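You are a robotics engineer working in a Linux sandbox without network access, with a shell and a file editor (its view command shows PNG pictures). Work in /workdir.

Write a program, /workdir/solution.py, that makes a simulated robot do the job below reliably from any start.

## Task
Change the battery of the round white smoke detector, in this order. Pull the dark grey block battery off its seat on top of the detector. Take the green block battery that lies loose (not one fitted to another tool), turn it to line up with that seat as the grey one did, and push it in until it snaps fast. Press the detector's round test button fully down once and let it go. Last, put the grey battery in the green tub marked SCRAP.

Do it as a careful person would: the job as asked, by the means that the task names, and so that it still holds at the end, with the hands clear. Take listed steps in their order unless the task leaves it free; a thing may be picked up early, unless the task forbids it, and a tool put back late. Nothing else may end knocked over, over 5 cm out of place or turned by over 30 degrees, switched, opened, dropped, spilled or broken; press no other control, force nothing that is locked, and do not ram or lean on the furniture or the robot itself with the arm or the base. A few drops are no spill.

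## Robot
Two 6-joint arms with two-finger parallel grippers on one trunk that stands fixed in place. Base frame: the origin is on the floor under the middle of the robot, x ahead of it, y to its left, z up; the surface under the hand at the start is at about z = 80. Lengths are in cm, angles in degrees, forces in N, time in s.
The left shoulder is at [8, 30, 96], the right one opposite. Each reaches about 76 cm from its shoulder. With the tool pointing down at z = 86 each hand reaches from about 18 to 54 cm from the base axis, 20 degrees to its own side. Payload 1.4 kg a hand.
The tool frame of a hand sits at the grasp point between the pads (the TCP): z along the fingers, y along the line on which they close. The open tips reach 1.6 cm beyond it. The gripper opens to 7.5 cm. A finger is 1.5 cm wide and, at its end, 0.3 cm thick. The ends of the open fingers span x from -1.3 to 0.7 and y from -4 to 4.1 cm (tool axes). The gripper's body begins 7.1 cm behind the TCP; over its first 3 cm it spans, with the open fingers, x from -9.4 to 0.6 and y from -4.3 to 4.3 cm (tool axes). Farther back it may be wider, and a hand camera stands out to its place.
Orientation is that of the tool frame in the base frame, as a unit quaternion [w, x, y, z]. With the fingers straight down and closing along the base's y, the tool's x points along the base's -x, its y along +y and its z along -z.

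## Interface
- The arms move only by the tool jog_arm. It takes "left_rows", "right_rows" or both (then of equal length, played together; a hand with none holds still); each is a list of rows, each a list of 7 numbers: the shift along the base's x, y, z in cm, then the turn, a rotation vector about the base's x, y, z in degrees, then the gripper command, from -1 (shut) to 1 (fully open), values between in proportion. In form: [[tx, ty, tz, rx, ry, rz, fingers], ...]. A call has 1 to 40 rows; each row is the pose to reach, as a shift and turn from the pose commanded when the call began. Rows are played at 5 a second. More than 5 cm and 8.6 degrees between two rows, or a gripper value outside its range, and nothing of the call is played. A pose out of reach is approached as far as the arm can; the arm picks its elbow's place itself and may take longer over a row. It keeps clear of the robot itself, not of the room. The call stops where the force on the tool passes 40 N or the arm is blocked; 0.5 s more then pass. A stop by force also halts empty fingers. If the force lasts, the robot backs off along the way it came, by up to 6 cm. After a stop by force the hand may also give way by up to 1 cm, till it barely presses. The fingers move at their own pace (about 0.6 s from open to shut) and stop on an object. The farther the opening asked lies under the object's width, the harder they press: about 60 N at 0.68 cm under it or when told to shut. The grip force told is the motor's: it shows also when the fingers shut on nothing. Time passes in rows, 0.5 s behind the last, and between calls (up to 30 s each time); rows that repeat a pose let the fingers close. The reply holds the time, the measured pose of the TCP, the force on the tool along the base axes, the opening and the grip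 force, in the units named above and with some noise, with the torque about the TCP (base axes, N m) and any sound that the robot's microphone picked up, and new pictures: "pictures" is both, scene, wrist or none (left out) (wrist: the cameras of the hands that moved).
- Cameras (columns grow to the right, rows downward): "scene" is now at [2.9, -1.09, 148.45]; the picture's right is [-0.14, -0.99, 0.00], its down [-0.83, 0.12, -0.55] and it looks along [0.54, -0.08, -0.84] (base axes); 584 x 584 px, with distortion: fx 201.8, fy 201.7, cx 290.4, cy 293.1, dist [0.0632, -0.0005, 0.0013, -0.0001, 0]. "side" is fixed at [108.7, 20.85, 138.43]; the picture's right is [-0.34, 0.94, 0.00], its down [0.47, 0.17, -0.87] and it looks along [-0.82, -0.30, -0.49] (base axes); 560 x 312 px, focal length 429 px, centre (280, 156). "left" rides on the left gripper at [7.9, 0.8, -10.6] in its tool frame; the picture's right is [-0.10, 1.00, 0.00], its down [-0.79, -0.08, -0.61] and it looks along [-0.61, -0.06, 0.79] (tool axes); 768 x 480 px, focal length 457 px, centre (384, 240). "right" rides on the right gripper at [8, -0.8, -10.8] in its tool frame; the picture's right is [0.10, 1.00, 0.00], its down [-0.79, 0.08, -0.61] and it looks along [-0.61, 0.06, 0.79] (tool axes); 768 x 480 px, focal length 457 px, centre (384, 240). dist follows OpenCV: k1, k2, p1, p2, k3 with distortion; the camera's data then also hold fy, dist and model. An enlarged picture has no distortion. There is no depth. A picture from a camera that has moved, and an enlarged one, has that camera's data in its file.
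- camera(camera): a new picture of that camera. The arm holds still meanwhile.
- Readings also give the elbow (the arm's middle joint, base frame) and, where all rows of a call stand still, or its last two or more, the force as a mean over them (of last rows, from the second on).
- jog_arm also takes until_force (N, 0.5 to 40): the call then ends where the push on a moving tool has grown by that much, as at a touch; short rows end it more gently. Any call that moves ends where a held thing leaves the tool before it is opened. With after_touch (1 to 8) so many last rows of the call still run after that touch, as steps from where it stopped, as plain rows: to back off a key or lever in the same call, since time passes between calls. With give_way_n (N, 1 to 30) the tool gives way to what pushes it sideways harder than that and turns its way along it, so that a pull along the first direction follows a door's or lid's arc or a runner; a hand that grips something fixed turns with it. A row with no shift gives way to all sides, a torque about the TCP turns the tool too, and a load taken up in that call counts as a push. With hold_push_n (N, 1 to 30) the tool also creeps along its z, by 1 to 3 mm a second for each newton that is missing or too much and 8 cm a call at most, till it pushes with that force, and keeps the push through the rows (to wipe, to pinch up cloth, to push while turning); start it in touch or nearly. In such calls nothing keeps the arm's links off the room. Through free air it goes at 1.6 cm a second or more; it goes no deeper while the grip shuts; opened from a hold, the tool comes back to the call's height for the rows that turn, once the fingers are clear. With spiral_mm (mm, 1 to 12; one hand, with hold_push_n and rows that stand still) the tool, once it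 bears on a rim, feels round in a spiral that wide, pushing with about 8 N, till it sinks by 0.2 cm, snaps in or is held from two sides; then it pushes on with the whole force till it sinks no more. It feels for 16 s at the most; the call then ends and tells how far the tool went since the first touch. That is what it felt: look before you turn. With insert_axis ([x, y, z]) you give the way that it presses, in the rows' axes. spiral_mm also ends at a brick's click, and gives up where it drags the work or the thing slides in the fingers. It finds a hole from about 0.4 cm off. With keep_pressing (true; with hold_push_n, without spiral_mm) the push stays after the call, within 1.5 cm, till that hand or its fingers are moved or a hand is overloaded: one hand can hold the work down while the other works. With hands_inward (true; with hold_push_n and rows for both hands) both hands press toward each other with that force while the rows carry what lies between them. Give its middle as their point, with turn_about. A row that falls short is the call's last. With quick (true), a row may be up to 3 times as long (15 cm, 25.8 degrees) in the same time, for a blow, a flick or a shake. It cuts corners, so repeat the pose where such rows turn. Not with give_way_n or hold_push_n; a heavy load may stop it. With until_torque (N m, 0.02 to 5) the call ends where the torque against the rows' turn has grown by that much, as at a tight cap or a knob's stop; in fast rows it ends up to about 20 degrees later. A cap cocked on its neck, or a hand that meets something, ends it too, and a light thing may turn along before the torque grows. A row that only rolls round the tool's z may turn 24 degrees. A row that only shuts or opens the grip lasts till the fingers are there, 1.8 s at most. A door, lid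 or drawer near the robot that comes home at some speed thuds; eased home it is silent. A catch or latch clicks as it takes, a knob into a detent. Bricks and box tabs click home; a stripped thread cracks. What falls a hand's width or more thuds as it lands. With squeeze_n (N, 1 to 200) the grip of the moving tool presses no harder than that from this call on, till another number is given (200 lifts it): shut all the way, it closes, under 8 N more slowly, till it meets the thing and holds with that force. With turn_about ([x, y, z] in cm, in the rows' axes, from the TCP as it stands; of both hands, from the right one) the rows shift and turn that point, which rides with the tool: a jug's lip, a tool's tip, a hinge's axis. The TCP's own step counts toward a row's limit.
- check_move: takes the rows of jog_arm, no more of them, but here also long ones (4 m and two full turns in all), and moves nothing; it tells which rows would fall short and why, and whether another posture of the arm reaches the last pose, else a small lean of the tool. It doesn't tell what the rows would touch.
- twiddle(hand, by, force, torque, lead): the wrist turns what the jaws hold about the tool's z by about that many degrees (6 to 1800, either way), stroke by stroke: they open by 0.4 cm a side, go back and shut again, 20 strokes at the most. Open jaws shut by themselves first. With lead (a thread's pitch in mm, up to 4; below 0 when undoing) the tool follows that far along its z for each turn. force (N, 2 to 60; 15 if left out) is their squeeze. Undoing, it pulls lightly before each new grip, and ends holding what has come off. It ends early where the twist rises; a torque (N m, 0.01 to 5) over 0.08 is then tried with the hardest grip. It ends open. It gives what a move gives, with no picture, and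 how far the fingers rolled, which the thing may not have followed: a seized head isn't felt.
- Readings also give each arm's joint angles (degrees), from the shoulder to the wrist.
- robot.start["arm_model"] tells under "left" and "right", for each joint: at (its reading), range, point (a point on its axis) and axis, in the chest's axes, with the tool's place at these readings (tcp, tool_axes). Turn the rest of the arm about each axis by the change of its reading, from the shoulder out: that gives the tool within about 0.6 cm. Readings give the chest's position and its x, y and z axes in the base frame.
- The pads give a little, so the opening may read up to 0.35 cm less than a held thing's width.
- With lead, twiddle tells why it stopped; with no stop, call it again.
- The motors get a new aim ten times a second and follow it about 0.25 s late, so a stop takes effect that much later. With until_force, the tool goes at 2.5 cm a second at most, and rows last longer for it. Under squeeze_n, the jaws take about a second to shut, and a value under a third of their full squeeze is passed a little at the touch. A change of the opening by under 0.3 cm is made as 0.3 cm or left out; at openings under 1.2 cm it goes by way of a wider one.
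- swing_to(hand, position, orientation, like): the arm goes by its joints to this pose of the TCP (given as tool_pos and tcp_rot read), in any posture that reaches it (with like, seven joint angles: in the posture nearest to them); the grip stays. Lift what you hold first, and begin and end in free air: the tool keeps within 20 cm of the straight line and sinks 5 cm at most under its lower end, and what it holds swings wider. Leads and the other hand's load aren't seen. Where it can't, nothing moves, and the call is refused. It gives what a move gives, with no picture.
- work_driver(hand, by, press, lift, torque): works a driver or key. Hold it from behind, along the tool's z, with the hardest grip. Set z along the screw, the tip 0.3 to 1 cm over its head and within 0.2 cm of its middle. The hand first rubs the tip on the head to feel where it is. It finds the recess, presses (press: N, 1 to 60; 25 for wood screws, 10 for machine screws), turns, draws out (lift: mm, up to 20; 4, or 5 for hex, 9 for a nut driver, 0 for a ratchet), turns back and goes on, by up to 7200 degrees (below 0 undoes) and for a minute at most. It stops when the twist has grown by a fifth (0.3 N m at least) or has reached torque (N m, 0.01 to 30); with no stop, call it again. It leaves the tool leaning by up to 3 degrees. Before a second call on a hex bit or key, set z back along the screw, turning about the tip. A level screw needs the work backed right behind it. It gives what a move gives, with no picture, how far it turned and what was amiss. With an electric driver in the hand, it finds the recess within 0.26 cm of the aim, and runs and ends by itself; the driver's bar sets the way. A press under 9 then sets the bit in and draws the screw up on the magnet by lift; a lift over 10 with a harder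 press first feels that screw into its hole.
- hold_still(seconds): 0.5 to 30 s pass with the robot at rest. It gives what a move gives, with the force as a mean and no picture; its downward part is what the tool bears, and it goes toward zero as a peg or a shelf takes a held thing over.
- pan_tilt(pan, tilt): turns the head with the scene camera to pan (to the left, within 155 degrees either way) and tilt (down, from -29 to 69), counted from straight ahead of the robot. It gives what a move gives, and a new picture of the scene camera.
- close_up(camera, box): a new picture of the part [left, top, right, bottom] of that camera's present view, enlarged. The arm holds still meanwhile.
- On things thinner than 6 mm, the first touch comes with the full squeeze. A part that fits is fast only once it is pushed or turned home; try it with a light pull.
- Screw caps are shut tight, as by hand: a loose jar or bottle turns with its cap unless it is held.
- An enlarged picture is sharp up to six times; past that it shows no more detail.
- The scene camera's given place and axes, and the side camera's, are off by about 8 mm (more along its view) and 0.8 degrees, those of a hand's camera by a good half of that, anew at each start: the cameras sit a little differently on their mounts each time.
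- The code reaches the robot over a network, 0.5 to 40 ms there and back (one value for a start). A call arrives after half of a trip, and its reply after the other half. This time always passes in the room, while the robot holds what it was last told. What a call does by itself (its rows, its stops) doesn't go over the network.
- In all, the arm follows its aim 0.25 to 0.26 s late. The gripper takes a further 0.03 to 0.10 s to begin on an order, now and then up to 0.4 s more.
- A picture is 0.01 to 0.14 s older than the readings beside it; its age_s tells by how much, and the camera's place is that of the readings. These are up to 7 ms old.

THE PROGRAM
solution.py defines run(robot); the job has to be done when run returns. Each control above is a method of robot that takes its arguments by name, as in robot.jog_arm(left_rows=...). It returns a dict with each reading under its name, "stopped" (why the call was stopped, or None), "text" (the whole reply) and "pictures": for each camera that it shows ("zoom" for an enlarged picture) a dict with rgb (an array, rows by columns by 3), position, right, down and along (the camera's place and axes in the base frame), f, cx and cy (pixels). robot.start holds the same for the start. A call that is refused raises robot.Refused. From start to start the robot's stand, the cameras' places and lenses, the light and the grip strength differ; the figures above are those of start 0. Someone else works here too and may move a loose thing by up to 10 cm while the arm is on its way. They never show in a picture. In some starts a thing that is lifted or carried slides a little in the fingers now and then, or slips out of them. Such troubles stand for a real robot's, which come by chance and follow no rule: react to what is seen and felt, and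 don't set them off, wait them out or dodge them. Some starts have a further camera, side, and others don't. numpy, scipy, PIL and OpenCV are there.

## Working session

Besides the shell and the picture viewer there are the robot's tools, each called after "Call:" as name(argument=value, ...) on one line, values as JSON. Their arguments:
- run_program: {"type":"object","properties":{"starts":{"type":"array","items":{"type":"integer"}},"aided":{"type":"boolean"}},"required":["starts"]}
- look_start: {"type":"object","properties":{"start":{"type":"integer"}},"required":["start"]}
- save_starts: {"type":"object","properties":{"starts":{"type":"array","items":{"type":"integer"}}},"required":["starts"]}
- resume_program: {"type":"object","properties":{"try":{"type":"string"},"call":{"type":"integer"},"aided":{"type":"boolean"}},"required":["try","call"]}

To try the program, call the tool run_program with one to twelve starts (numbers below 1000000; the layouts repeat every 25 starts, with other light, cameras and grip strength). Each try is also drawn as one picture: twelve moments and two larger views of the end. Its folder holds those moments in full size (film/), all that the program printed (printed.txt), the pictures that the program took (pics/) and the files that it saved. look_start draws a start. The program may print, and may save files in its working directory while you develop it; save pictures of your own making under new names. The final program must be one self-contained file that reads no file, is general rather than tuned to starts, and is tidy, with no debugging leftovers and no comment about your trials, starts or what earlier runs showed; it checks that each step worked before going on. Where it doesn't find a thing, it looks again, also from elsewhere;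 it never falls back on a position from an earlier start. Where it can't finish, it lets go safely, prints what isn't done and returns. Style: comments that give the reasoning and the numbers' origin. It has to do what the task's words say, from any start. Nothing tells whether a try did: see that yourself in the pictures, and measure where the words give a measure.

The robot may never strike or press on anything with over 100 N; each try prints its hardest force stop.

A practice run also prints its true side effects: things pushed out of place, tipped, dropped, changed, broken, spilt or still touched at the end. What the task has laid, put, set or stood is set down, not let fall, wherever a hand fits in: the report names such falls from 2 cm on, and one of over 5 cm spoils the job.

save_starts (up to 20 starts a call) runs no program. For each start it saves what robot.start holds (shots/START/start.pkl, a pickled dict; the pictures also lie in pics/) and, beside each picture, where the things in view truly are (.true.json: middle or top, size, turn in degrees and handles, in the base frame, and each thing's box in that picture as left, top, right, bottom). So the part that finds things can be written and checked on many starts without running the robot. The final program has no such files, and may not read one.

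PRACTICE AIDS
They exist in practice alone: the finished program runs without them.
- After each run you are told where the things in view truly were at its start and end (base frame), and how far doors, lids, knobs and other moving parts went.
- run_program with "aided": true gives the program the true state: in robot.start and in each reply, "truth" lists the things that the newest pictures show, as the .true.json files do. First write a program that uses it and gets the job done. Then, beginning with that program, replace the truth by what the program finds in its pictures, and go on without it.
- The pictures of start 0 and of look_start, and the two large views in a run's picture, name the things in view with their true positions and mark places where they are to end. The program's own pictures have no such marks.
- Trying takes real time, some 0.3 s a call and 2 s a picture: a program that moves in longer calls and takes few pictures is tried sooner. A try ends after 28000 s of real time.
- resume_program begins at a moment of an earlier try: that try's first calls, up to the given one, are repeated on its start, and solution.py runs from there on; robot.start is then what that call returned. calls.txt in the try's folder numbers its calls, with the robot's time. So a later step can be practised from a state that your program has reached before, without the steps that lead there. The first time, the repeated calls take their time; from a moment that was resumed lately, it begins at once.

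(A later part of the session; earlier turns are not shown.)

Call:
run_program(starts=[25,26,27,28,29,30,31,32,33,34,35,36])

```text
start 25: the program ran to its end; ended at 159 s after 120 calls; force stops 0; side effects: none; picture: runs/042_start25/film.png
truly, at the start (base frame, cm): smoke detector middle [50.0, 10.0, 81.5], turned 0.0 degrees; smoke detector test button middle [50.0, 7.8, 83.4], slid to -0.0 (shut 0.0, open 0.4); grey block battery middle [50.0, 12.0, 83.9], turned 0.0 degrees; green offcut tub middle [52.0, -18.0, 83.5], turned -90.0 degrees; green block battery middle [50.0, 23.0, 80.8], turned 0.0 degrees; pipe offcut middle [49.2, -21.0, 81.1], turned -81.0 degrees; pipe offcut middle [52.2, -20.9, 81.1], turned -63.0 degrees; pipe offcut middle [49.2, -14.0, 81.1], turned -90.0 degrees; pipe offcut middle [52.2, -13.9, 81.1], turned -72.0 degrees; pipe offcut middle [55.2, -13.9, 81.1], turned -54.0 degrees; oak moulding middle [67.0, -39.0, 84.0], turned -90.0 degrees; fixing batten middle [68.0, 37.0, 82.2], turned -90.0 degrees; skirting sample middle [67.5, -16.0, 85.9], turned -90.0 degrees; stud offcut middle [68.0, 12.0, 83.1], turned -90.0 degrees; claw hammer middle [80.8, 31.3, 81.6], turned -90.0 degrees; dowel joint block middle [81.0, -20.0, 82.0], turned -90.0 degrees
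truly, at the end (base frame, cm): smoke detector middle [49.9, 10.0, 81.5], turned 1.0 degrees; smoke detector test button middle [50.0, 7.8, 83.4], slid to -0.0 (shut 0.0, open 0.4); grey block battery middle [55.3, -18.3, 81.2], turned 1.0 degrees; green offcut tub middle [52.0, -18.0, 83.5], turned -90.0 degrees; pipe offcut middle [49.2, -21.0, 81.2], turned -81.0 degrees; pipe offcut middle [52.2, -20.9, 81.2], turned -63.0 degrees; pipe offcut middle [49.2, -14.0, 81.1], turned -90.0 degrees; green block battery middle [49.9, 12.0, 83.9], turned 0.0 degrees; pipe offcut middle [52.2, -13.9, 81.2], turned -72.0 degrees; oak moulding middle [67.0, -39.0, 84.0], turned -90.0 degrees; fixing batten middle [68.0, 37.0, 82.2], turned -90.0 degrees; pipe offcut middle [56.3, -12.4, 81.2], turned -51.0 degrees; sunk screw head middle [68.0, 27.0, 84.4], turned to -0.0 degrees (shut 0.0, open 360.0)
truly, parts that move: smoke detector test button slides from 0 (shut) to 4 (open) mm: -0 at the start, -0 to 4 on the way, -0 at the end; glue gun switch turns from -8 (shut) to 8 (open) degrees: -8 at the start, -8 to -8 on the way, -8 at the end; middle screw head turns from 0 (shut) to 360 (open) degrees: -0 at the start, -0 to -0 on the way, -0 at the end; left screw head turns from 0 (shut) to 360 (open) degrees: -0 at the start, -0 to -0 on the way, -0 at the end; sunk screw head turns from 0 (shut) to 360 (open) degrees: -0 at the start, -0 to -0 on the way, -0 at the end; middle screw slides from 0 (shut) to 22 (open) mm: -0 at the start, -0 to -0 on the way, -0 at the end; proud nail slides from 0 (shut) to 16 (open) mm: 0 at the start, 0 to 0 on the way, 0 at the end; left screw slides from 0 (shut) to 22 (open) mm: -0 at the start, -0 to -0 on the way, -0 at the end
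done: pull off the grey battery
done: snap in the green battery
done: press the test button
done: put the grey battery in the tub

start 26: the program ran to its end; ended at 176 s after 134 calls; force stops 0; side effects: none; picture: runs/042_start26/film.png
truly, at the start (base frame, cm): smoke detector middle [50.0, 0.0, 81.5], turned 0.0 degrees; smoke detector test button middle [50.0, -2.2, 83.4], slid to -0.0 (shut 0.0, open 0.4); grey block battery middle [50.0, 2.0, 83.9], turned 0.0 degrees; green offcut tub middle [52.0, -28.0, 83.5], turned -90.0 degrees; pipe offcut middle [49.2, -31.0, 81.1], turned -81.0 degrees; pipe offcut middle [49.2, -24.0, 81.1], turned -90.0 degrees; pipe offcut middle [52.2, -30.9, 81.1], turned -63.0 degrees; pipe offcut middle [52.2, -23.9, 81.1], turned -72.0 degrees; pipe offcut middle [55.2, -23.9, 81.1], turned -54.0 degrees; green block battery middle [50.0, 13.0, 80.8], turned 0.0 degrees; fixing batten middle [68.0, 27.0, 82.2], turned -90.0 degrees; skirting sample middle [67.5, -26.0, 85.9], turned -90.0 degrees; oak moulding middle [67.0, -49.0, 84.0], turned -90.0 degrees; stud offcut middle [68.0, 2.0, 83.1], turned -90.0 degrees; dowel joint block middle [81.0, -30.0, 82.0], turned -90.0 degrees; claw hammer middle [80.8, 21.3, 81.6], turned -90.0 degrees
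truly, at the end (base frame, cm): smoke detector middle [49.7, 0.0, 81.5], turned 0.0 degrees; smoke detector test button middle [49.7, -2.2, 83.4], slid to -0.0 (shut 0.0, open 0.4); grey block battery middle [55.2, -28.3, 81.2], turned 1.0 degrees; green offcut tub middle [52.0, -28.0, 83.5], turned -90.0 degrees; pipe offcut middle [49.2, -31.0, 81.1], turned -81.0 degrees; pipe offcut middle [52.2, -30.9, 81.1], turned -63.0 degrees; pipe offcut middle [49.2, -24.0, 81.1], turned -90.0 degrees; pipe offcut middle [52.2, -23.9, 81.1], turned -72.0 degrees; pipe offcut middle [55.1, -23.5, 81.1], turned -52.0 degrees; oak moulding middle [67.0, -49.0, 84.0], turned -90.0 degrees; fixing batten middle [68.0, 27.0, 82.2], turned -90.0 degrees; skirting sample middle [67.5, -26.0, 85.9], turned -90.0 degrees
truly, parts that move: smoke detector test button slides from 0 (shut) to 4 (open) mm: -0 at the start, -0 to 4 on the way, -0 at the end; fluted dowel slides from 0 (shut) to 25 (open) mm: 0 at the start, 0 to 0 on the way, 0 at the end; left screw head turns from 0 (shut) to 360 (open) degrees: -0 at the start, -0 to -0 on the way, -0 at the end; middle screw head turns from 0 (shut) to 360 (open) degrees: -0 at the start, -0 to -0 on the way, -0 at the end; sunk screw head turns from 0 (shut) to 360 (open) degrees: -0 at the start, -0 to -0 on the way, -0 at the end; middle screw slides from 0 (shut) to 22 (open) mm: -0 at the start, -0 to -0 on the way, -0 at the end; proud nail slides from 0 (shut) to 16 (open) mm: 0 at the start, 0 to 0 on the way, 0 at the end; left screw slides from 0 (shut) to 22 (open) mm: -0 at the start, -0 to -0 on the way, -0 at the end
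done: pull off the grey battery
done: snap in the green battery
done: press the test button
done: put the grey battery in the tub

start 27: the program ran to its end; ended at 162 s after 132 calls; force stops 0; side effects: none; picture: runs/042_start27/film.png
truly, at the start (base frame, cm): smoke detector middle [45.0, 5.0, 81.5], turned 0.0 degrees; smoke detector test button middle [45.0, 2.8, 83.4], slid to -0.0 (shut 0.0, open 0.4); grey block battery middle [45.0, 7.0, 83.9], turned 0.0 degrees; green offcut tub middle [47.0, -23.0, 83.5], turned -90.0 degrees; green block battery middle [45.0, 18.0, 80.8], turned 0.0 degrees; pipe offcut middle [44.2, -26.0, 81.1], turned -81.0 degrees; pipe offcut middle [47.2, -25.9, 81.1], turned -63.0 degrees; pipe offcut middle [44.2, -19.0, 81.1], turned -90.0 degrees; pipe offcut middle [47.2, -18.9, 81.1], turned -72.0 degrees; pipe offcut middle [50.2, -18.9, 81.1], turned -54.0 degrees; fixing batten middle [63.0, 32.0, 82.2], turned -90.0 degrees; sunk screw head middle [63.0, 22.0, 84.4], turned to -0.0 degrees (shut 0.0, open 360.0); stud offcut middle [63.0, 7.0, 83.1], turned -90.0 degrees; skirting sample middle [62.5, -21.0, 85.9], turned -90.0 degrees; oak moulding middle [62.0, -44.0, 84.0], turned -90.0 degrees; claw hammer middle [75.8, 26.3, 81.6], turned -90.0 degrees
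truly, at the end (base frame, cm): smoke detector middle [44.9, 5.1, 81.5], turned 1.0 degrees; smoke detector test button middle [44.9, 2.9, 83.4], slid to -0.0 (shut 0.0, open 0.4); grey block battery middle [49.7, -23.5, 81.2], turned 0.0 degrees; green offcut tub middle [47.0, -23.0, 83.5], turned -90.0 degrees; pipe offcut middle [44.2, -26.0, 81.1], turned -81.0 degrees; pipe offcut middle [47.1, -25.9, 81.1], turned -62.0 degrees; pipe offcut middle [44.2, -19.0, 81.1], turned -90.0 degrees; pipe offcut middle [47.2, -18.9, 81.1], turned -72.0 degrees; pipe offcut middle [50.2, -18.9, 81.1], turned -54.0 degrees; oak moulding middle [62.0, -44.0, 84.0], turned -90.0 degrees; fixing batten middle [63.0, 32.0, 82.2], turned -90.0 degrees; sunk screw head middle [63.0, 22.0, 84.4], turned to -0.0 degrees (shut 0.0, open 360.0); green block battery middle [44.9, 7.1, 83.9], turned 0.0 degrees; skirting sample middle [62.5, -21.0, 85.9], turned -90.0 degrees; glue gun trigger middle [69.1, -60.4, 88.5], slid to -0.0 (shut 0.0, open 1.2); glue gun switch middle [70.0, -62.0, 94.9], turned to -8.0 degrees (shut -8.0, open 8.0)
truly, parts that move: smoke detector test button slides from 0 (shut) to 4 (open) mm: -0 at the start, -0 to 4 on the way, -0 at the end; sunk screw head turns from 0 (shut) to 360 (open) degrees: -0 at the start, -0 to -0 on the way, -0 at the end; glue gun trigger slides from 0 (shut) to 12 (open) mm: -0 at the start, -0 to -0 on the way, -0 at the end; glue gun switch turns from -8 (shut) to 8 (open) degrees: -8 at the start, -8 to -8 on the way, -8 at the end; left screw head turns from 0 (shut) to 360 (open) degrees: -0 at the start, -0 to -0 on the way, -0 at the end; middle screw head turns from 0 (shut) to 360 (open) degrees: -0 at the start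, -0 to -0 on the way, -0 at the end; middle screw slides from 0 (shut) to 22 (open) mm: -0 at the start, -0 to -0 on the way, -0 at the end; proud nail slides from 0 (shut) to 16 (open) mm: 0 at the start, 0 to 0 on the way, 0 at the end
done: pull off the grey battery
done: snap in the green battery
done: press the test button
done: put the grey battery in the tub

start 28: the program ran to its end; ended at 203 s after 160 calls; force stops 0; side effects: none; picture: runs/042_start28/film.png
truly, at the start (base frame, cm): smoke detector middle [50.0, 5.0, 81.5], turned 0.0 degrees; smoke detector test button middle [50.0, 2.8, 83.4], slid to -0.0 (shut 0.0, open 0.4); grey block battery middle [50.0, 7.0, 83.9], turned 0.0 degrees; green offcut tub middle [52.0, -23.0, 83.5], turned -90.0 degrees; pipe offcut middle [49.2, -26.0, 81.1], turned -81.0 degrees; pipe offcut middle [52.2, -25.9, 81.1], turned -63.0 degrees; pipe offcut middle [49.2, -19.0, 81.1], turned -90.0 degrees; green block battery middle [50.0, 18.0, 80.8], turned 0.0 degrees; pipe offcut middle [52.2, -18.9, 81.1], turned -72.0 degrees; pipe offcut middle [55.2, -18.9, 81.1], turned -54.0 degrees; fixing batten middle [68.0, 32.0, 82.2], turned -90.0 degrees; skirting sample middle [67.5, -21.0, 85.9], turned -90.0 degrees; oak moulding middle [67.0, -44.0, 84.0], turned -90.0 degrees; stud offcut middle [68.0, 7.0, 83.1], turned -90.0 degrees; claw hammer middle [80.8, 26.3, 81.6], turned -90.0 degrees; dowel joint block middle [81.0, -25.0, 82.0], turned -90.0 degrees
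truly, at the end (base frame, cm): smoke detector middle [50.2, 5.0, 81.5], turned -1.0 degrees; smoke detector test button middle [50.2, 2.8, 83.4], slid to -0.0 (shut 0.0, open 0.4); grey block battery middle [55.2, -23.2, 81.2], turned -1.0 degrees; green offcut tub middle [52.0, -23.0, 83.5], turned -90.0 degrees; pipe offcut middle [49.2, -26.0, 81.2], turned -81.0 degrees; pipe offcut middle [52.2, -25.9, 81.2], turned -63.0 degrees; pipe offcut middle [49.2, -19.0, 81.2], turned -90.0 degrees; pipe offcut middle [52.2, -18.9, 81.2], turned -72.0 degrees; pipe offcut middle [55.1, -18.5, 81.1], turned -51.0 degrees; oak moulding middle [67.0, -44.0, 84.0], turned -90.0 degrees; green block battery middle [50.2, 7.0, 83.9], turned -1.0 degrees; fixing batten middle [68.0, 32.0, 82.2], turned -90.0 degrees; sunk screw head middle [68.0, 22.0, 84.4], turned to -0.0 degrees (shut 0.0, open 360.0); skirting sample middle [67.5, -21.0, 85.9], turned -90.0 degrees
truly, parts that move: smoke detector test button slides from 0 (shut) to 4 (open) mm: -0 at the start, -0 to 4 on the way, -0 at the end; left screw head turns from 0 (shut) to 360 (open) degrees: -0 at the start, -0 to -0 on the way, -0 at the end; middle screw head turns from 0 (shut) to 360 (open) degrees: -0 at the start, -0 to -0 on the way, -0 at the end; sunk screw head turns from 0 (shut) to 360 (open) degrees: -0 at the start, -0 to -0 on the way, -0 at the end; middle screw slides from 0 (shut) to 22 (open) mm: -0 at the start, -0 to -0 on the way, -0 at the end; proud nail slides from 0 (shut) to 16 (open) mm: 0 at the start, 0 to 0 on the way, 0 at the end; left screw slides from 0 (shut) to 22 (open) mm: -0 at the start, -0 to -0 on the way, -0 at the end
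done: pull off the grey battery
done: snap in the green battery
done: press the test button
done: put the grey battery in the tub

start 29: the program ran to its end; ended at 165 s after 130 calls; force stops 0; side effects: none; picture: runs/042_start29/film.png
truly, at the start (base frame, cm): smoke detector middle [50.0, 10.0, 81.5], turned 0.0 degrees; smoke detector test button middle [50.0, 7.8, 83.4], slid to -0.0 (shut 0.0, open 0.4); grey block battery middle [50.0, 12.0, 83.9], turned 0.0 degrees; green offcut tub middle [52.0, -18.0, 83.5], turned -90.0 degrees; green block battery middle [50.0, 23.0, 80.8], turned 0.0 degrees; pipe offcut middle [49.2, -21.0, 81.1], turned -81.0 degrees; pipe offcut middle [52.2, -20.9, 81.1], turned -63.0 degrees; pipe offcut middle [49.2, -14.0, 81.1], turned -90.0 degrees; pipe offcut middle [52.2, -13.9, 81.1], turned -72.0 degrees; pipe offcut middle [55.2, -13.9, 81.1], turned -54.0 degrees; middle screw head middle [68.0, 37.0, 86.6], turned to -0.0 degrees (shut 0.0, open 360.0); oak moulding middle [67.0, -39.0, 84.0], turned -90.0 degrees; fixing batten middle [68.0, 37.0, 82.2], turned -90.0 degrees; skirting sample middle [67.5, -16.0, 85.9], turned -90.0 degrees; proud nail middle [68.0, 12.0, 87.3], slid to 0.0 (shut 0.0, open 1.6); stud offcut middle [68.0, 12.0, 83.1], turned -90.0 degrees
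truly, at the end (base frame, cm): smoke detector middle [49.8, 10.3, 81.5], turned -1.0 degrees; smoke detector test button middle [49.8, 8.1, 83.4], slid to -0.0 (shut 0.0, open 0.4); grey block battery middle [55.5, -17.8, 81.2], turned -1.0 degrees; green offcut tub middle [52.0, -18.0, 83.5], turned -90.0 degrees; pipe offcut middle [49.2, -21.0, 81.2], turned -81.0 degrees; pipe offcut middle [52.2, -20.9, 81.1], turned -63.0 degrees; green block battery middle [49.8, 12.3, 83.9], turned -3.0 degrees; pipe offcut middle [49.2, -14.0, 81.2], turned -90.0 degrees; middle screw head middle [68.0, 37.0, 86.6], turned to -0.0 degrees (shut 0.0, open 360.0); oak moulding middle [67.0, -39.0, 84.0], turned -90.0 degrees; pipe offcut middle [52.2, -13.9, 81.2], turned -72.0 degrees; fixing batten middle [68.0, 37.0, 82.2], turned -90.0 degrees; sunk screw head middle [68.0, 27.0, 84.4], turned to -0.0 degrees (shut 0.0, open 360.0); pipe offcut middle [55.5, -13.0, 81.1], turned -55.0 degrees; glue gun trigger middle [74.1, -55.4, 88.5], slid to -0.0 (shut 0.0, open 1.2); glue gun switch middle [75.0, -57.0, 94.9], turned to -8.0 degrees (shut -8.0, open 8.0)
truly, parts that move: smoke detector test button slides from 0 (shut) to 4 (open) mm: -0 at the start, -0 to 4 on the way, -0 at the end; middle screw head turns from 0 (shut) to 360 (open) degrees: -0 at the start, -0 to -0 on the way, -0 at the end; proud nail slides from 0 (shut) to 16 (open) mm: 0 at the start, 0 to 0 on the way, 0 at the end; glue gun switch turns from -8 (shut) to 8 (open) degrees: -8 at the start, -8 to -8 on the way, -8 at the end; left screw head turns from 0 (shut) to 360 (open) degrees: -0 at the start, -0 to -0 on the way, -0 at the end; sunk screw head turns from 0 (shut) to 360 (open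) degrees: -0 at the start, -0 to -0 on the way, -0 at the end; middle screw slides from 0 (shut) to 22 (open) mm: -0 at the start, -0 to -0 on the way, -0 at the end; left screw slides from 0 (shut) to 22 (open) mm: -0 at the start, -0 to -0 on the way, -0 at the end
done: pull off the grey battery
done: snap in the green battery
done: press the test button
done: put the grey battery in the tub

start 30: the program ran to its end; ended at 167 s after 126 calls; force stops 0; side effects: none; picture: runs/042_start30/film.png
truly, at the start (base frame, cm): smoke detector middle [50.0, 0.0, 81.5], turned 0.0 degrees; smoke detector test button middle [50.0, -2.2, 83.4], slid to -0.0 (shut 0.0, open 0.4); grey block battery middle [50.0, 2.0, 83.9], turned 0.0 degrees; green offcut tub middle [52.0, -28.0, 83.5], turned -90.0 degrees; pipe offcut middle [49.2, -31.0, 81.1], turned -81.0 degrees; pipe offcut middle [49.2, -24.0, 81.1], turned -90.0 degrees; pipe offcut middle [52.2, -30.9, 81.1], turned -63.0 degrees; pipe offcut middle [52.2, -23.9, 81.1], turned -72.0 degrees; pipe offcut middle [55.2, -23.9, 81.1], turned -54.0 degrees; green block battery middle [50.0, 13.0, 80.8], turned 0.0 degrees; fixing batten middle [68.0, 27.0, 82.2], turned -90.0 degrees; skirting sample middle [67.5, -26.0, 85.9], turned -90.0 degrees; oak moulding middle [67.0, -49.0, 84.0], turned -90.0 degrees; proud nail middle [68.0, 2.0, 87.3], slid to 0.0 (shut 0.0, open 1.6); stud offcut middle [68.0, 2.0, 83.1], turned -90.0 degrees; fluted dowel middle [81.0, -30.0, 85.2], slid to 0.0 (shut 0.0, open 2.5)
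truly, at the end (base frame, cm): smoke detector middle [49.9, 0.2, 81.5], turned 2.0 degrees; smoke detector test button middle [50.0, -2.0, 83.4], slid to -0.0 (shut 0.0, open 0.4); grey block battery middle [55.2, -28.2, 81.2], turned 0.0 degrees; green offcut tub middle [52.0, -28.0, 83.5], turned -90.0 degrees; pipe offcut middle [49.2, -31.0, 81.2], turned -81.0 degrees; pipe offcut middle [52.2, -30.9, 81.1], turned -63.0 degrees; pipe offcut middle [49.2, -24.0, 81.2], turned -90.0 degrees; pipe offcut middle [52.2, -23.9, 81.2], turned -72.0 degrees; pipe offcut middle [55.3, -23.6, 81.1], turned -52.0 degrees; oak moulding middle [67.0, -49.0, 84.0], turned -90.0 degrees; fixing batten middle [68.0, 27.0, 82.2], turned -90.0 degrees; skirting sample middle [67.5, -26.0, 85.9], turned -90.0 degrees; green block battery middle [49.9, 2.2, 83.9], turned 0.0 degrees
truly, parts that move: smoke detector test button slides from 0 (shut) to 4 (open) mm: -0 at the start, -0 to 4 on the way, -0 at the end; proud nail slides from 0 (shut) to 16 (open) mm: 0 at the start, 0 to 0 on the way, 0 at the end; fluted dowel slides from 0 (shut) to 25 (open) mm: 0 at the start, 0 to 0 on the way, 0 at the end; left screw head turns from 0 (shut) to 360 (open) degrees: -0 at the start, -0 to -0 on the way, -0 at the end; middle screw head turns from 0 (shut) to 360 (open) degrees: -0 at the start, -0 to -0 on the way, -0 at the end; sunk screw head turns from 0 (shut) to 360 (open) degrees: -0 at the start, -0 to -0 on the way, -0 at the end; middle screw slides from 0 (shut) to 22 (open) mm: -0 at the start, -0 to -0 on the way, -0 at the end; left screw slides from 0 (shut) to 22 (open) mm: -0 at the start, -0 to -0 on the way, -0 at the end
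done: pull off the grey battery
done: snap in the green battery
done: press the test button
done: put the grey battery in the tub

start 31: the program ran to its end; ended at 159 s after 131 calls; force stops 0; side effects: none; picture: runs/042_start31/film.png
truly, at the start (base frame, cm): smoke detector middle [45.0, 5.0, 81.5], turned 0.0 degrees; smoke detector test button middle [45.0, 2.8, 83.4], slid to -0.0 (shut 0.0, open 0.4); grey block battery middle [45.0, 7.0, 83.9], turned 0.0 degrees; green offcut tub middle [47.0, -23.0, 83.5], turned -90.0 degrees; green block battery middle [45.0, 18.0, 80.8], turned 0.0 degrees; pipe offcut middle [44.2, -26.0, 81.1], turned -81.0 degrees; pipe offcut middle [47.2, -25.9, 81.1], turned -63.0 degrees; pipe offcut middle [44.2, -19.0, 81.1], turned -90.0 degrees; pipe offcut middle [47.2, -18.9, 81.1], turned -72.0 degrees; middle screw head middle [63.0, 32.0, 86.6], turned to -0.0 degrees (shut 0.0, open 360.0); pipe offcut middle [50.2, -18.9, 81.1], turned -54.0 degrees; fixing batten middle [63.0, 32.0, 82.2], turned -90.0 degrees; left screw head middle [63.0, 42.0, 86.6], turned to -0.0 degrees (shut 0.0, open 360.0); proud nail middle [63.0, 7.0, 87.3], slid to 0.0 (shut 0.0, open 1.6); stud offcut middle [63.0, 7.0, 83.1], turned -90.0 degrees; skirting sample middle [62.5, -21.0, 85.9], turned -90.0 degrees
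truly, at the end (base frame, cm): smoke detector middle [45.1, 5.1, 81.5], turned 1.0 degrees; smoke detector test button middle [45.1, 2.9, 83.4], slid to -0.0 (shut 0.0, open 0.4); grey block battery middle [50.2, -23.3, 81.2], turned 0.0 degrees; green offcut tub middle [47.0, -23.0, 83.5], turned -90.0 degrees; pipe offcut middle [44.2, -26.0, 81.1], turned -81.0 degrees; pipe offcut middle [47.2, -25.9, 81.2], turned -63.0 degrees; pipe offcut middle [44.2, -19.0, 81.1], turned -90.0 degrees; pipe offcut middle [47.2, -18.9, 81.2], turned -72.0 degrees; left screw head middle [63.0, 42.0, 86.6], turned to -0.0 degrees (shut 0.0, open 360.0); pipe offcut middle [51.0, -17.9, 81.2], turned -52.0 degrees; middle screw head middle [63.0, 32.0, 86.6], turned to -0.0 degrees (shut 0.0, open 360.0); oak moulding middle [62.0, -44.0, 84.0], turned -90.0 degrees; fixing batten middle [63.0, 32.0, 82.2], turned -90.0 degrees; green block battery middle [45.0, 7.1, 83.9], turned 0.0 degrees; sunk screw head middle [63.0, 22.0, 84.4], turned to -0.0 degrees (shut 0.0, open 360.0); skirting sample middle [62.5, -21.0, 85.9], turned -90.0 degrees
truly, parts that move: smoke detector test button slides from 0 (shut) to 4 (open) mm: -0 at the start, -0 to 4 on the way, -0 at the end; middle screw head turns from 0 (shut) to 360 (open) degrees: -0 at the start, -0 to -0 on the way, -0 at the end; left screw head turns from 0 (shut) to 360 (open) degrees: -0 at the start, -0 to -0 on the way, -0 at the end; proud nail slides from 0 (shut) to 16 (open) mm: 0 at the start, 0 to 0 on the way, 0 at the end; glue gun trigger slides from 0 (shut) to 12 (open) mm: -0 at the start, -0 to -0 on the way, -0 at the end; sunk screw head turns from 0 (shut) to 360 (open) degrees: -0 at the start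, -0 to -0 on the way, -0 at the end; middle screw slides from 0 (shut) to 22 (open) mm: -0 at the start, -0 to -0 on the way, -0 at the end; left screw slides from 0 (shut) to 22 (open) mm: -0 at the start, -0 to -0 on the way, -0 at the end
done: pull off the grey battery
done: snap in the green battery
done: press the test button
done: put the grey battery in the tub

start 32: the program ran to its end; ended at 188 s after 144 calls; force stops 0; side effects: none; picture: runs/042_start32/film.png
truly, at the start (base frame, cm): smoke detector middle [50.0, 5.0, 81.5], turned 0.0 degrees; smoke detector test button middle [50.0, 2.8, 83.4], slid to -0.0 (shut 0.0, open 0.4); grey block battery middle [50.0, 7.0, 83.9], turned 0.0 degrees; green offcut tub middle [52.0, -23.0, 83.5], turned -90.0 degrees; pipe offcut middle [49.2, -26.0, 81.1], turned -81.0 degrees; pipe offcut middle [52.2, -25.9, 81.1], turned -63.0 degrees; pipe offcut middle [49.2, -19.0, 81.1], turned -90.0 degrees; green block battery middle [50.0, 18.0, 80.8], turned 0.0 degrees; pipe offcut middle [52.2, -18.9, 81.1], turned -72.0 degrees; pipe offcut middle [55.2, -18.9, 81.1], turned -54.0 degrees; fixing batten middle [68.0, 32.0, 82.2], turned -90.0 degrees; skirting sample middle [67.5, -21.0, 85.9], turned -90.0 degrees; oak moulding middle [67.0, -44.0, 84.0], turned -90.0 degrees; stud offcut middle [68.0, 7.0, 83.1], turned -90.0 degrees; claw hammer middle [80.8, 26.3, 81.6], turned -90.0 degrees; fluted dowel middle [81.0, -25.0, 85.2], slid to 0.0 (shut 0.0, open 2.5)
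truly, at the end (base frame, cm): smoke detector middle [50.0, 5.4, 81.5], turned 0.0 degrees; smoke detector test button middle [50.0, 3.2, 83.4], slid to -0.0 (shut 0.0, open 0.4); grey block battery middle [55.2, -23.2, 81.2], turned 0.0 degrees; green offcut tub middle [52.0, -23.0, 83.5], turned -90.0 degrees; pipe offcut middle [49.2, -26.0, 81.2], turned -81.0 degrees; pipe offcut middle [52.2, -25.9, 81.2], turned -63.0 degrees; pipe offcut middle [49.2, -19.0, 81.2], turned -90.0 degrees; pipe offcut middle [52.2, -18.9, 81.2], turned -72.0 degrees; pipe offcut middle [55.1, -18.5, 81.1], turned -52.0 degrees; oak moulding middle [67.0, -44.0, 84.0], turned -90.0 degrees; green block battery middle [50.0, 7.4, 83.9], turned -1.0 degrees; fixing batten middle [68.0, 32.0, 82.2], turned -90.0 degrees; sunk screw head middle [68.0, 22.0, 84.4], turned to -0.0 degrees (shut 0.0, open 360.0); skirting sample middle [67.5, -21.0, 85.9], turned -90.0 degrees; glue gun trigger middle [74.1, -60.4, 88.5], slid to -0.0 (shut 0.0, open 1.2)
truly, parts that move: smoke detector test button slides from 0 (shut) to 4 (open) mm: -0 at the start, -0 to 4 on the way, -0 at the end; fluted dowel slides from 0 (shut) to 25 (open) mm: 0 at the start, 0 to 0 on the way, 0 at the end; left screw head turns from 0 (shut) to 360 (open) degrees: -0 at the start, -0 to -0 on the way, -0 at the end; middle screw head turns from 0 (shut) to 360 (open) degrees: -0 at the start, -0 to -0 on the way, -0 at the end; sunk screw head turns from 0 (shut) to 360 (open) degrees: -0 at the start, -0 to -0 on the way, -0 at the end; middle screw slides from 0 (shut) to 22 (open) mm: -0 at the start, -0 to -0 on the way, -0 at the end; proud nail slides from 0 (shut) to 16 (open) mm: 0 at the start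, 0 to 0 on the way, 0 at the end; left screw slides from 0 (shut) to 22 (open) mm: -0 at the start, -0 to -0 on the way, -0 at the end
done: pull off the grey battery
done: snap in the green battery
done: press the test button
done: put the grey battery in the tub

start 33: the program ran to its end; ended at 508 s after 358 calls; force stops 0; side effects: none; picture: runs/042_start33/film.png
truly, at the start (base frame, cm): smoke detector middle [50.0, 10.0, 81.5], turned 0.0 degrees; smoke detector test button middle [50.0, 7.8, 83.4], slid to -0.0 (shut 0.0, open 0.4); grey block battery middle [50.0, 12.0, 83.9], turned 0.0 degrees; green offcut tub middle [52.0, -18.0, 83.5], turned -90.0 degrees; pipe offcut middle [49.2, -21.0, 81.1], turned -81.0 degrees; green block battery middle [50.0, 23.0, 80.8], turned 0.0 degrees; pipe offcut middle [52.2, -20.9, 81.1], turned -63.0 degrees; pipe offcut middle [49.2, -14.0, 81.1], turned -90.0 degrees; pipe offcut middle [52.2, -13.9, 81.1], turned -72.0 degrees; pipe offcut middle [55.2, -13.9, 81.1], turned -54.0 degrees; oak moulding middle [67.0, -39.0, 84.0], turned -90.0 degrees; fixing batten middle [68.0, 37.0, 82.2], turned -90.0 degrees; skirting sample middle [67.5, -16.0, 85.9], turned -90.0 degrees; proud nail middle [68.0, 12.0, 87.3], slid to 0.0 (shut 0.0, open 1.6); stud offcut middle [68.0, 12.0, 83.1], turned -90.0 degrees; claw hammer middle [80.8, 31.3, 81.6], turned -90.0 degrees
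truly, at the end (base frame, cm): smoke detector middle [51.5, 8.6, 81.5], turned -2.0 degrees; smoke detector test button middle [51.5, 6.4, 83.4], slid to -0.0 (shut 0.0, open 0.4); grey block battery middle [51.6, 10.6, 83.9], turned -2.0 degrees; green offcut tub middle [52.0, -18.0, 83.5], turned -90.0 degrees; pipe offcut middle [49.2, -21.0, 81.1], turned -81.0 degrees; green block battery middle [50.0, 23.0, 80.8], turned 0.0 degrees; pipe offcut middle [52.2, -20.9, 81.1], turned -63.0 degrees; pipe offcut middle [49.2, -14.0, 81.1], turned -90.0 degrees; pipe offcut middle [52.2, -13.9, 81.1], turned -72.0 degrees; middle screw head middle [68.0, 37.0, 86.6], turned to -0.0 degrees (shut 0.0, open 360.0); left screw head middle [68.0, 47.0, 86.6], turned to -0.0 degrees (shut 0.0, open 360.0); middle screw middle [68.0, 37.0, 85.3], slid to -0.0 (shut 0.0, open 2.2); pipe offcut middle [55.2, -13.9, 81.1], turned -54.0 degrees; left screw middle [68.0, 47.0, 85.3], slid to -0.0 (shut 0.0, open 2.2); oak moulding middle [67.0, -39.0, 84.0], turned -90.0 degrees; fixing batten middle [68.0, 37.0, 82.2], turned -90.0 degrees
truly, parts that move: smoke detector test button slides from 0 (shut) to 4 (open) mm: -0 at the start, -0 to -0 on the way, -0 at the end; proud nail slides from 0 (shut) to 16 (open) mm: 0 at the start, 0 to 0 on the way, 0 at the end; glue gun switch turns from -8 (shut) to 8 (open) degrees: -8 at the start, -8 to -8 on the way, -8 at the end; middle screw head turns from 0 (shut) to 360 (open) degrees: -0 at the start, -0 to -0 on the way, -0 at the end; left screw head turns from 0 (shut) to 360 (open) degrees: -0 at the start, -0 to -0 on the way, -0 at the end; sunk screw head turns from 0 (shut) to 360 (open) degrees: -0 at the start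, -0 to -0 on the way, -0 at the end; middle screw slides from 0 (shut) to 22 (open) mm: -0 at the start, -0 to -0 on the way, -0 at the end; left screw slides from 0 (shut) to 22 (open) mm: -0 at the start, -0 to -0 on the way, -0 at the end
setback: the detector is not where it was
setback: the detector is not where it was
setback: the detector is not where it was
setback: the detector is not where it was
setback: the detector is not where it was
setback: the detector is not where it was
setback: the detector is not where it was
setback: the detector is not where it was
setback: the detector is not where it was
setback: the detector is not where it was
setback: the detector is not where it was
setback: the detector is not where it was
setback: the detector is not where it was
setback: the detector is not where it was
NOT DONE: pull off the grey battery
NOT DONE: snap in the green battery
NOT DONE: press the test button
NOT DONE: put the grey battery in the tub

start 34: the program ran to its end; ended at 161 s after 124 calls; force stops 0; side effects: none; picture: runs/042_start34/film.png
truly, at the start (base frame, cm): smoke detector middle [50.0, 0.0, 81.5], turned 0.0 degrees; smoke detector test button middle [50.0, -2.2, 83.4], slid to -0.0 (shut 0.0, open 0.4); grey block battery middle [50.0, 2.0, 83.9], turned 0.0 degrees; green offcut tub middle [52.0, -28.0, 83.5], turned -90.0 degrees; pipe offcut middle [49.2, -31.0, 81.1], turned -81.0 degrees; pipe offcut middle [49.2, -24.0, 81.1], turned -90.0 degrees; pipe offcut middle [52.2, -30.9, 81.1], turned -63.0 degrees; pipe offcut middle [52.2, -23.9, 81.1], turned -72.0 degrees; pipe offcut middle [55.2, -23.9, 81.1], turned -54.0 degrees; green block battery middle [50.0, 13.0, 80.8], turned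 0.0 degrees; fixing batten middle [68.0, 27.0, 82.2], turned -90.0 degrees; skirting sample middle [67.5, -26.0, 85.9], turned -90.0 degrees; oak moulding middle [67.0, -49.0, 84.0], turned -90.0 degrees; stud offcut middle [68.0, 2.0, 83.1], turned -90.0 degrees; fluted dowel middle [81.0, -30.0, 85.2], slid to 0.0 (shut 0.0, open 2.5); dowel joint block middle [81.0, -30.0, 82.0], turned -90.0 degrees
truly, at the end (base frame, cm): smoke detector middle [50.0, -0.1, 81.5], turned 0.0 degrees; smoke detector test button middle [50.0, -2.3, 83.4], slid to -0.0 (shut 0.0, open 0.4); grey block battery middle [55.3, -28.3, 81.2], turned -1.0 degrees; green offcut tub middle [52.0, -28.0, 83.5], turned -90.0 degrees; pipe offcut middle [49.2, -31.0, 81.2], turned -81.0 degrees; pipe offcut middle [52.2, -30.9, 81.2], turned -63.0 degrees; pipe offcut middle [49.2, -24.0, 81.1], turned -90.0 degrees; pipe offcut middle [52.2, -23.9, 81.2], turned -72.0 degrees; pipe offcut middle [55.7, -23.1, 81.2], turned -52.0 degrees; oak moulding middle [67.0, -49.0, 84.0], turned -90.0 degrees; skirting sample middle [67.5, -26.0, 85.9], turned -90.0 degrees; fixing batten middle [68.0, 27.0, 82.2], turned -90.0 degrees
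truly, parts that move: smoke detector test button slides from 0 (shut) to 4 (open) mm: -0 at the start, -0 to 4 on the way, -0 at the end; fluted dowel slides from 0 (shut) to 25 (open) mm: 0 at the start, 0 to 0 on the way, 0 at the end; left screw head turns from 0 (shut) to 360 (open) degrees: -0 at the start, -0 to -0 on the way, -0 at the end; middle screw head turns from 0 (shut) to 360 (open) degrees: -0 at the start, -0 to -0 on the way, -0 at the end; sunk screw head turns from 0 (shut) to 360 (open) degrees: -0 at the start, -0 to -0 on the way, -0 at the end; middle screw slides from 0 (shut) to 22 (open) mm: -0 at the start, -0 to -0 on the way, -0 at the end; proud nail slides from 0 (shut) to 16 (open) mm: 0 at the start, 0 to 0 on the way, 0 at the end; left screw slides from 0 (shut) to 22 (open) mm: -0 at the start, -0 to -0 on the way, -0 at the end
done: pull off the grey battery
done: snap in the green battery
done: press the test button
done: put the grey battery in the tub

start 35: the program ran to its end; ended at 153 s after 124 calls; force stops 0; side effects: none; picture: runs/042_start35/film.png
truly, at the start (base frame, cm): smoke detector middle [45.0, 5.0, 81.5], turned 0.0 degrees; smoke detector test button middle [45.0, 2.8, 83.4], slid to -0.0 (shut 0.0, open 0.4); grey block battery middle [45.0, 7.0, 83.9], turned 0.0 degrees; green offcut tub middle [47.0, -23.0, 83.5], turned -90.0 degrees; green block battery middle [45.0, 18.0, 80.8], turned 0.0 degrees; pipe offcut middle [44.2, -26.0, 81.1], turned -81.0 degrees; pipe offcut middle [47.2, -25.9, 81.1], turned -63.0 degrees; pipe offcut middle [44.2, -19.0, 81.1], turned -90.0 degrees; pipe offcut middle [47.2, -18.9, 81.1], turned -72.0 degrees; pipe offcut middle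 [50.2, -18.9, 81.1], turned -54.0 degrees; fixing batten middle [63.0, 32.0, 82.2], turned -90.0 degrees; stud offcut middle [63.0, 7.0, 83.1], turned -90.0 degrees; skirting sample middle [62.5, -21.0, 85.9], turned -90.0 degrees; oak moulding middle [62.0, -44.0, 84.0], turned -90.0 degrees; claw hammer middle [75.8, 26.3, 81.6], turned -90.0 degrees; drill driver chuck middle [78.7, 41.0, 100.7], turned to -0.0 degrees (shut 0.0, open 360.0)
truly, at the end (base frame, cm): smoke detector middle [45.2, 5.2, 81.5], turned -1.0 degrees; smoke detector test button middle [45.2, 3.0, 83.4], slid to -0.0 (shut 0.0, open 0.4); grey block battery middle [49.6, -23.2, 81.2], turned -2.0 degrees; green offcut tub middle [47.0, -23.0, 83.5], turned -90.0 degrees; pipe offcut middle [44.2, -26.0, 81.1], turned -81.0 degrees; pipe offcut middle [47.2, -25.9, 81.1], turned -63.0 degrees; pipe offcut middle [44.2, -19.0, 81.1], turned -90.0 degrees; pipe offcut middle [47.1, -18.9, 81.1], turned -73.0 degrees; pipe offcut middle [50.2, -18.9, 81.1], turned -54.0 degrees; oak moulding middle [62.0, -44.0, 84.0], turned -90.0 degrees; fixing batten middle [63.0, 32.0, 82.2], turned -90.0 degrees; skirting sample middle [62.5, -21.0, 85.9], turned -90.0 degrees; sunk screw head middle [63.0, 22.0, 84.4], turned to -0.0 degrees (shut 0.0, open 360.0); green block battery middle [45.3, 7.2, 83.9], turned -2.0 degrees
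truly, parts that move: smoke detector test button slides from 0 (shut) to 4 (open) mm: -0 at the start, -0 to 4 on the way, -0 at the end; drill driver chuck turns from 0 (shut) to 360 (open) degrees: -0 at the start, -0 to -0 on the way, -0 at the end; glue gun trigger slides from 0 (shut) to 12 (open) mm: -0 at the start, -0 to -0 on the way, -0 at the end; glue gun switch turns from -8 (shut) to 8 (open) degrees: -8 at the start, -8 to -8 on the way, -8 at the end; left screw head turns from 0 (shut) to 360 (open) degrees: -0 at the start, -0 to -0 on the way, -0 at the end; middle screw head turns from 0 (shut) to 360 (open) degrees: -0 at the start, -0 to -0 on the way, -0 at the end; sunk screw head turns from 0 (shut) to 360 (open) degrees: -0 at the start, -0 to -0 on the way, -0 at the end; middle screw slides from 0 (shut) to 22 (open) mm: -0 at the start, -0 to -0 on the way, -0 at the end
done: pull off the grey battery
done: snap in the green battery
done: press the test button
done: put the grey battery in the tub

start 36: the program ran to its end; ended at 178 s after 136 calls; force stops 0; side effects: none; picture: runs/042_start36/film.png
truly, at the start (base frame, cm): smoke detector middle [50.0, 5.0, 81.5], turned 0.0 degrees; smoke detector test button middle [50.0, 2.8, 83.4], slid to -0.0 (shut 0.0, open 0.4); grey block battery middle [50.0, 7.0, 83.9], turned 0.0 degrees; green offcut tub middle [52.0, -23.0, 83.5], turned -90.0 degrees; pipe offcut middle [49.2, -26.0, 81.1], turned -81.0 degrees; pipe offcut middle [52.2, -25.9, 81.1], turned -63.0 degrees; pipe offcut middle [49.2, -19.0, 81.1], turned -90.0 degrees; green block battery middle [50.0, 18.0, 80.8], turned 0.0 degrees; pipe offcut middle [52.2, -18.9, 81.1], turned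 -72.0 degrees; pipe offcut middle [55.2, -18.9, 81.1], turned -54.0 degrees; fixing batten middle [68.0, 32.0, 82.2], turned -90.0 degrees; skirting sample middle [67.5, -21.0, 85.9], turned -90.0 degrees; oak moulding middle [67.0, -44.0, 84.0], turned -90.0 degrees; stud offcut middle [68.0, 7.0, 83.1], turned -90.0 degrees; claw hammer middle [80.8, 26.3, 81.6], turned -90.0 degrees; dowel joint block middle [81.0, -25.0, 82.0], turned -90.0 degrees
truly, at the end (base frame, cm): smoke detector middle [50.0, 5.1, 81.5], turned 0.0 degrees; smoke detector test button middle [50.0, 2.9, 83.4], slid to -0.0 (shut 0.0, open 0.4); grey block battery middle [54.9, -23.2, 81.2], turned 0.0 degrees; green offcut tub middle [52.0, -23.0, 83.5], turned -90.0 degrees; pipe offcut middle [49.2, -26.0, 81.2], turned -81.0 degrees; pipe offcut middle [52.2, -25.9, 81.1], turned -63.0 degrees; pipe offcut middle [49.2, -19.0, 81.2], turned -90.0 degrees; pipe offcut middle [52.2, -18.9, 81.2], turned -72.0 degrees; pipe offcut middle [55.2, -18.7, 81.1], turned -53.0 degrees; oak moulding middle [67.0, -44.0, 84.0], turned -90.0 degrees; fixing batten middle [68.0, 32.0, 82.2], turned -90.0 degrees; green block battery middle [50.0, 7.1, 83.9], turned 0.0 degrees; sunk screw head middle [68.0, 22.0, 84.4], turned to -0.0 degrees (shut 0.0, open 360.0); skirting sample middle [67.5, -21.0, 85.9], turned -90.0 degrees
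truly, parts that move: smoke detector test button slides from 0 (shut) to 4 (open) mm: -0 at the start, -0 to 4 on the way, -0 at the end; left screw head turns from 0 (shut) to 360 (open) degrees: -0 at the start, -0 to -0 on the way, -0 at the end; middle screw head turns from 0 (shut) to 360 (open) degrees: -0 at the start, -0 to -0 on the way, -0 at the end; sunk screw head turns from 0 (shut) to 360 (open) degrees: -0 at the start, -0 to -0 on the way, -0 at the end; middle screw slides from 0 (shut) to 22 (open) mm: -0 at the start, -0 to -0 on the way, -0 at the end; proud nail slides from 0 (shut) to 16 (open) mm: 0 at the start, 0 to 0 on the way, 0 at the end; left screw slides from 0 (shut) to 22 (open) mm: -0 at the start, -0 to -0 on the way, -0 at the end
done: pull off the grey battery
done: snap in the green battery
done: press the test button
done: put the grey battery in the tub
```

```bash
cd /workdir; head -45 runs/042_start33/calls.txt | cut -c1-170; ls runs/042_start33/pics | grep png | head -30
```

```text
1 1.4 s pan_tilt
2 2.4 s jog_arm
3 4.1 s jog_arm
4 5.3 s jog_arm
5 7.2 s jog_arm
6 7.3 s close_up
7 8.2 s close_up
8 9.8 s close_up
9 10.0 s close_up
10 12.2 s close_up
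11 17.2 s jog_arm
12 18.6 s jog_arm
13 18.6 s camera
14 21.7 s jog_arm
15 23.1 s jog_arm
16 23.1 s camera
17 25.3 s jog_arm
18 26.4 s jog_arm
19 27.8 s jog_arm
20 28.6 s jog_arm
21 29.3 s jog_arm
22 32.0 s jog_arm
23 34.6 s jog_arm
24 35.5 s jog_arm
25 35.5 s camera
26 37.2 s jog_arm
27 38.8 s jog_arm
28 41.9 s jog_arm
29 43.3 s jog_arm
30 47.4 s jog_arm
31 47.5 s close_up
32 47.5 s close_up
33 48.3 s close_up
34 48.5 s close_up
35 48.8 s close_up
36 53.8 s jog_arm
37 55.2 s jog_arm
38 55.2 s camera
39 58.1 s jog_arm
40 59.2 s jog_arm
41 59.3 s camera
42 61.1 s jog_arm
43 62.3 s jog_arm
44 63.1 s jog_arm
45 63.8 s jog_arm
000_left.png
000_right.png
000_scene.png
000_side.png
001_scene.png
007_zoom.png
008_zoom.png
009_zoom.png
010_zoom.png
011_zoom.png
015_right.png
019_right.png
030_left.png
038_zoom.png
039_zoom.png
040_zoom.png
041_zoom.png
042_zoom.png
046_right.png
050_right.png
059_left.png
067_zoom.png
068_zoom.png
069_zoom.png
070_zoom.png
071_zoom.png
075_right.png
079_right.png
088_left.png
096_zoom.png
```

View /workdir/runs/042_start33/film.png

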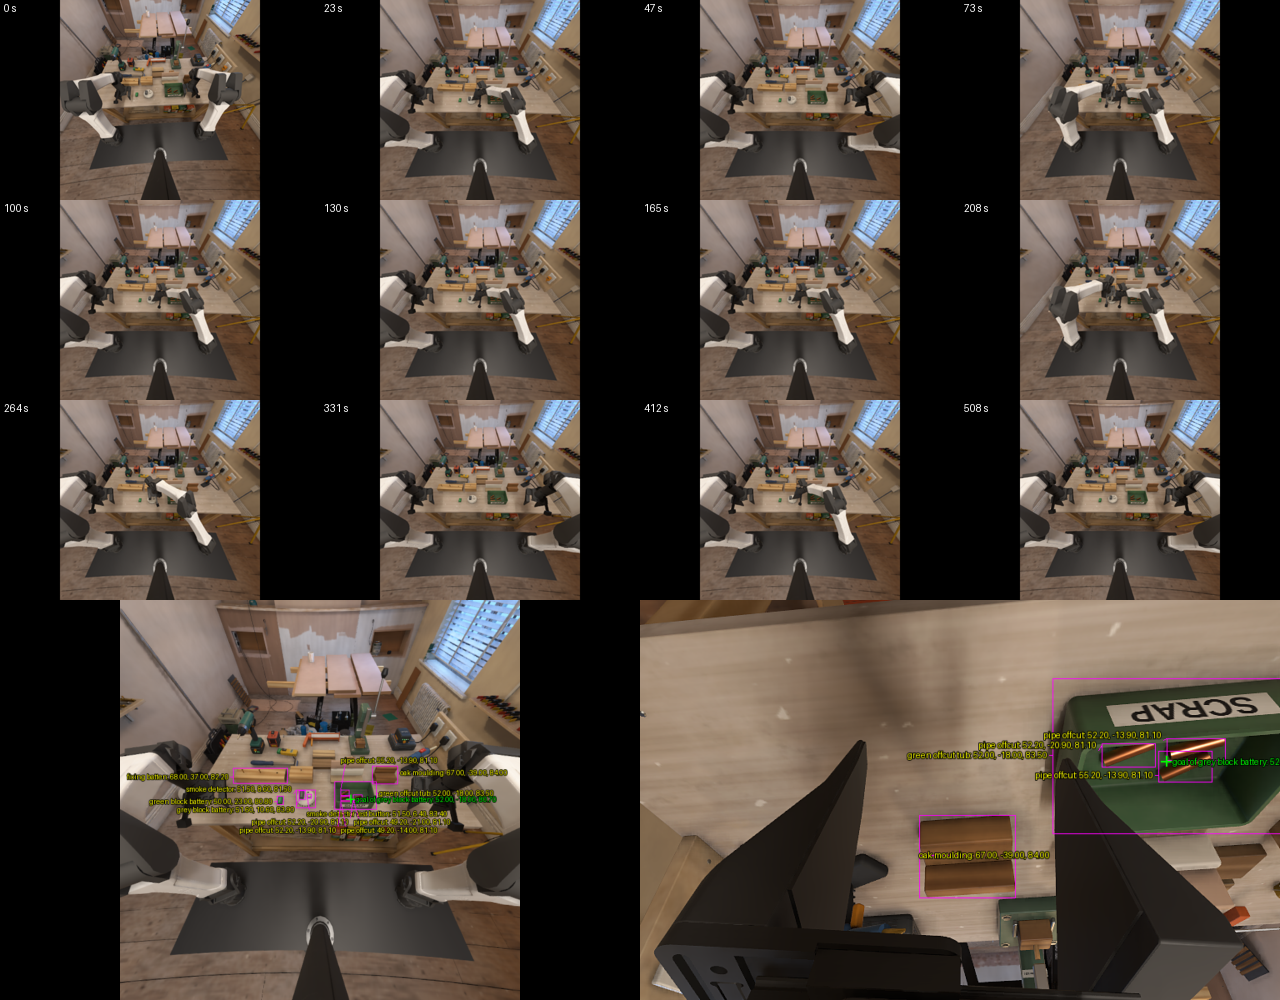

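View /workdir/runs/042_start33/pics/030_left.png

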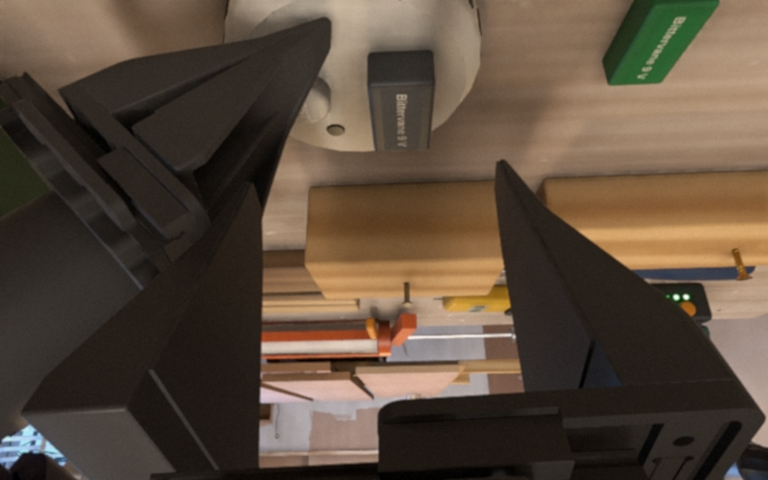

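```bash
cd /workdir; cat dev/t3.py dev/dbg.py; cat runs/042_start33/pics/030_left.json | head -c 900; ls runs/042_start33
```

```text
import sys,glob,json,re; sys.path.insert(0,'/workdir/dev')
import numpy as np, cv2, sol as S
np.set_printoptions(precision=2,suppress=True,linewidth=200)
def load(f):
    j=json.load(open(f[:-4]+'.json')); j['rgb']=cv2.imread(f)[:,:,::-1]; return j
LAY=[(50,10),(50,0),(45,5),(50,5)]
def lay(s): s%=25; return np.array((*LAY[1 if s==24 else s%4],80.))
if __name__=='__main__':
  for d in sorted(glob.glob('/workdir/runs/02[012]_*')):
    s=int(d.split('start')[1]); det=lay(s); z=sorted(glob.glob(d+'/pics/*zoom.png'))
    out=[]
    for f,thing,p in ((z[1],S.DETECTOR,det),(z[2],S.SCRAP,det+(2,-28,3.5))):
        v=S.View.of(load(f)); u=S.unit(p-v.camera.p)
        if s==4 and thing is S.SCRAP: continue
        fits=[S.refine(v,thing,g,(5,5,5,1,1,2)) for g in S.search(v,thing,[S.Pose(p+k*u) for k in np.arange(-6,6.1,1)],4)[:5]]
        b=S.best(fits); out.append(f"{b.share:.2f} range err {(b.pose.p-p)@u:5.2f} of {np.linalg.norm(p-v.camera.p):.0f} d {b.pose.p-p} {S.angles(b.pose.R).round(1)}")
    print(s,*out,sep='  | ')
import cv2, numpy as np, json
def overlay(S,view,items,scale=1):
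    im=cv2.resize(view.rgb[:,:,::-1].astype(np.uint8),None,fx=scale,fy=scale,interpolation=cv2.INTER_CUBIC)
    m=cv2.resize(view.free,im.shape[1::-1])==0; im[m]=(im[m]*0.6+[60,0,0]).astype(np.uint8)
    for thing,pose in items:
        P,uv,n,dark=view.outline(thing,pose); ok=view.shows(uv)
        if not ok.any(): continue
        d,g=S.nearest_edges(view,thing.channel,uv[ok],n[ok],dark[ok],3)
        for u,h in zip(uv[ok],(abs(d)<1.5)&(g>S.FAINT)): cv2.circle(im,tuple(int(x) for x in np.round((u+0.5)*scale-0.5)),1,(0,255,0) if h else (0,0,255),-1)
    return im
{"position": [34.63, 12.03, 96.34], "right": [0.0789, 0.9955, 0.0523], "down": [0.4343, -0.0815, 0.897], "along": [0.8973, -0.048, -0.4388], "f": 456.9, "cx": 384.0, "cy": 240.0, "age_s": 0.026}calls.txt
film
film.png
pics
printed.txt
solution.py
```

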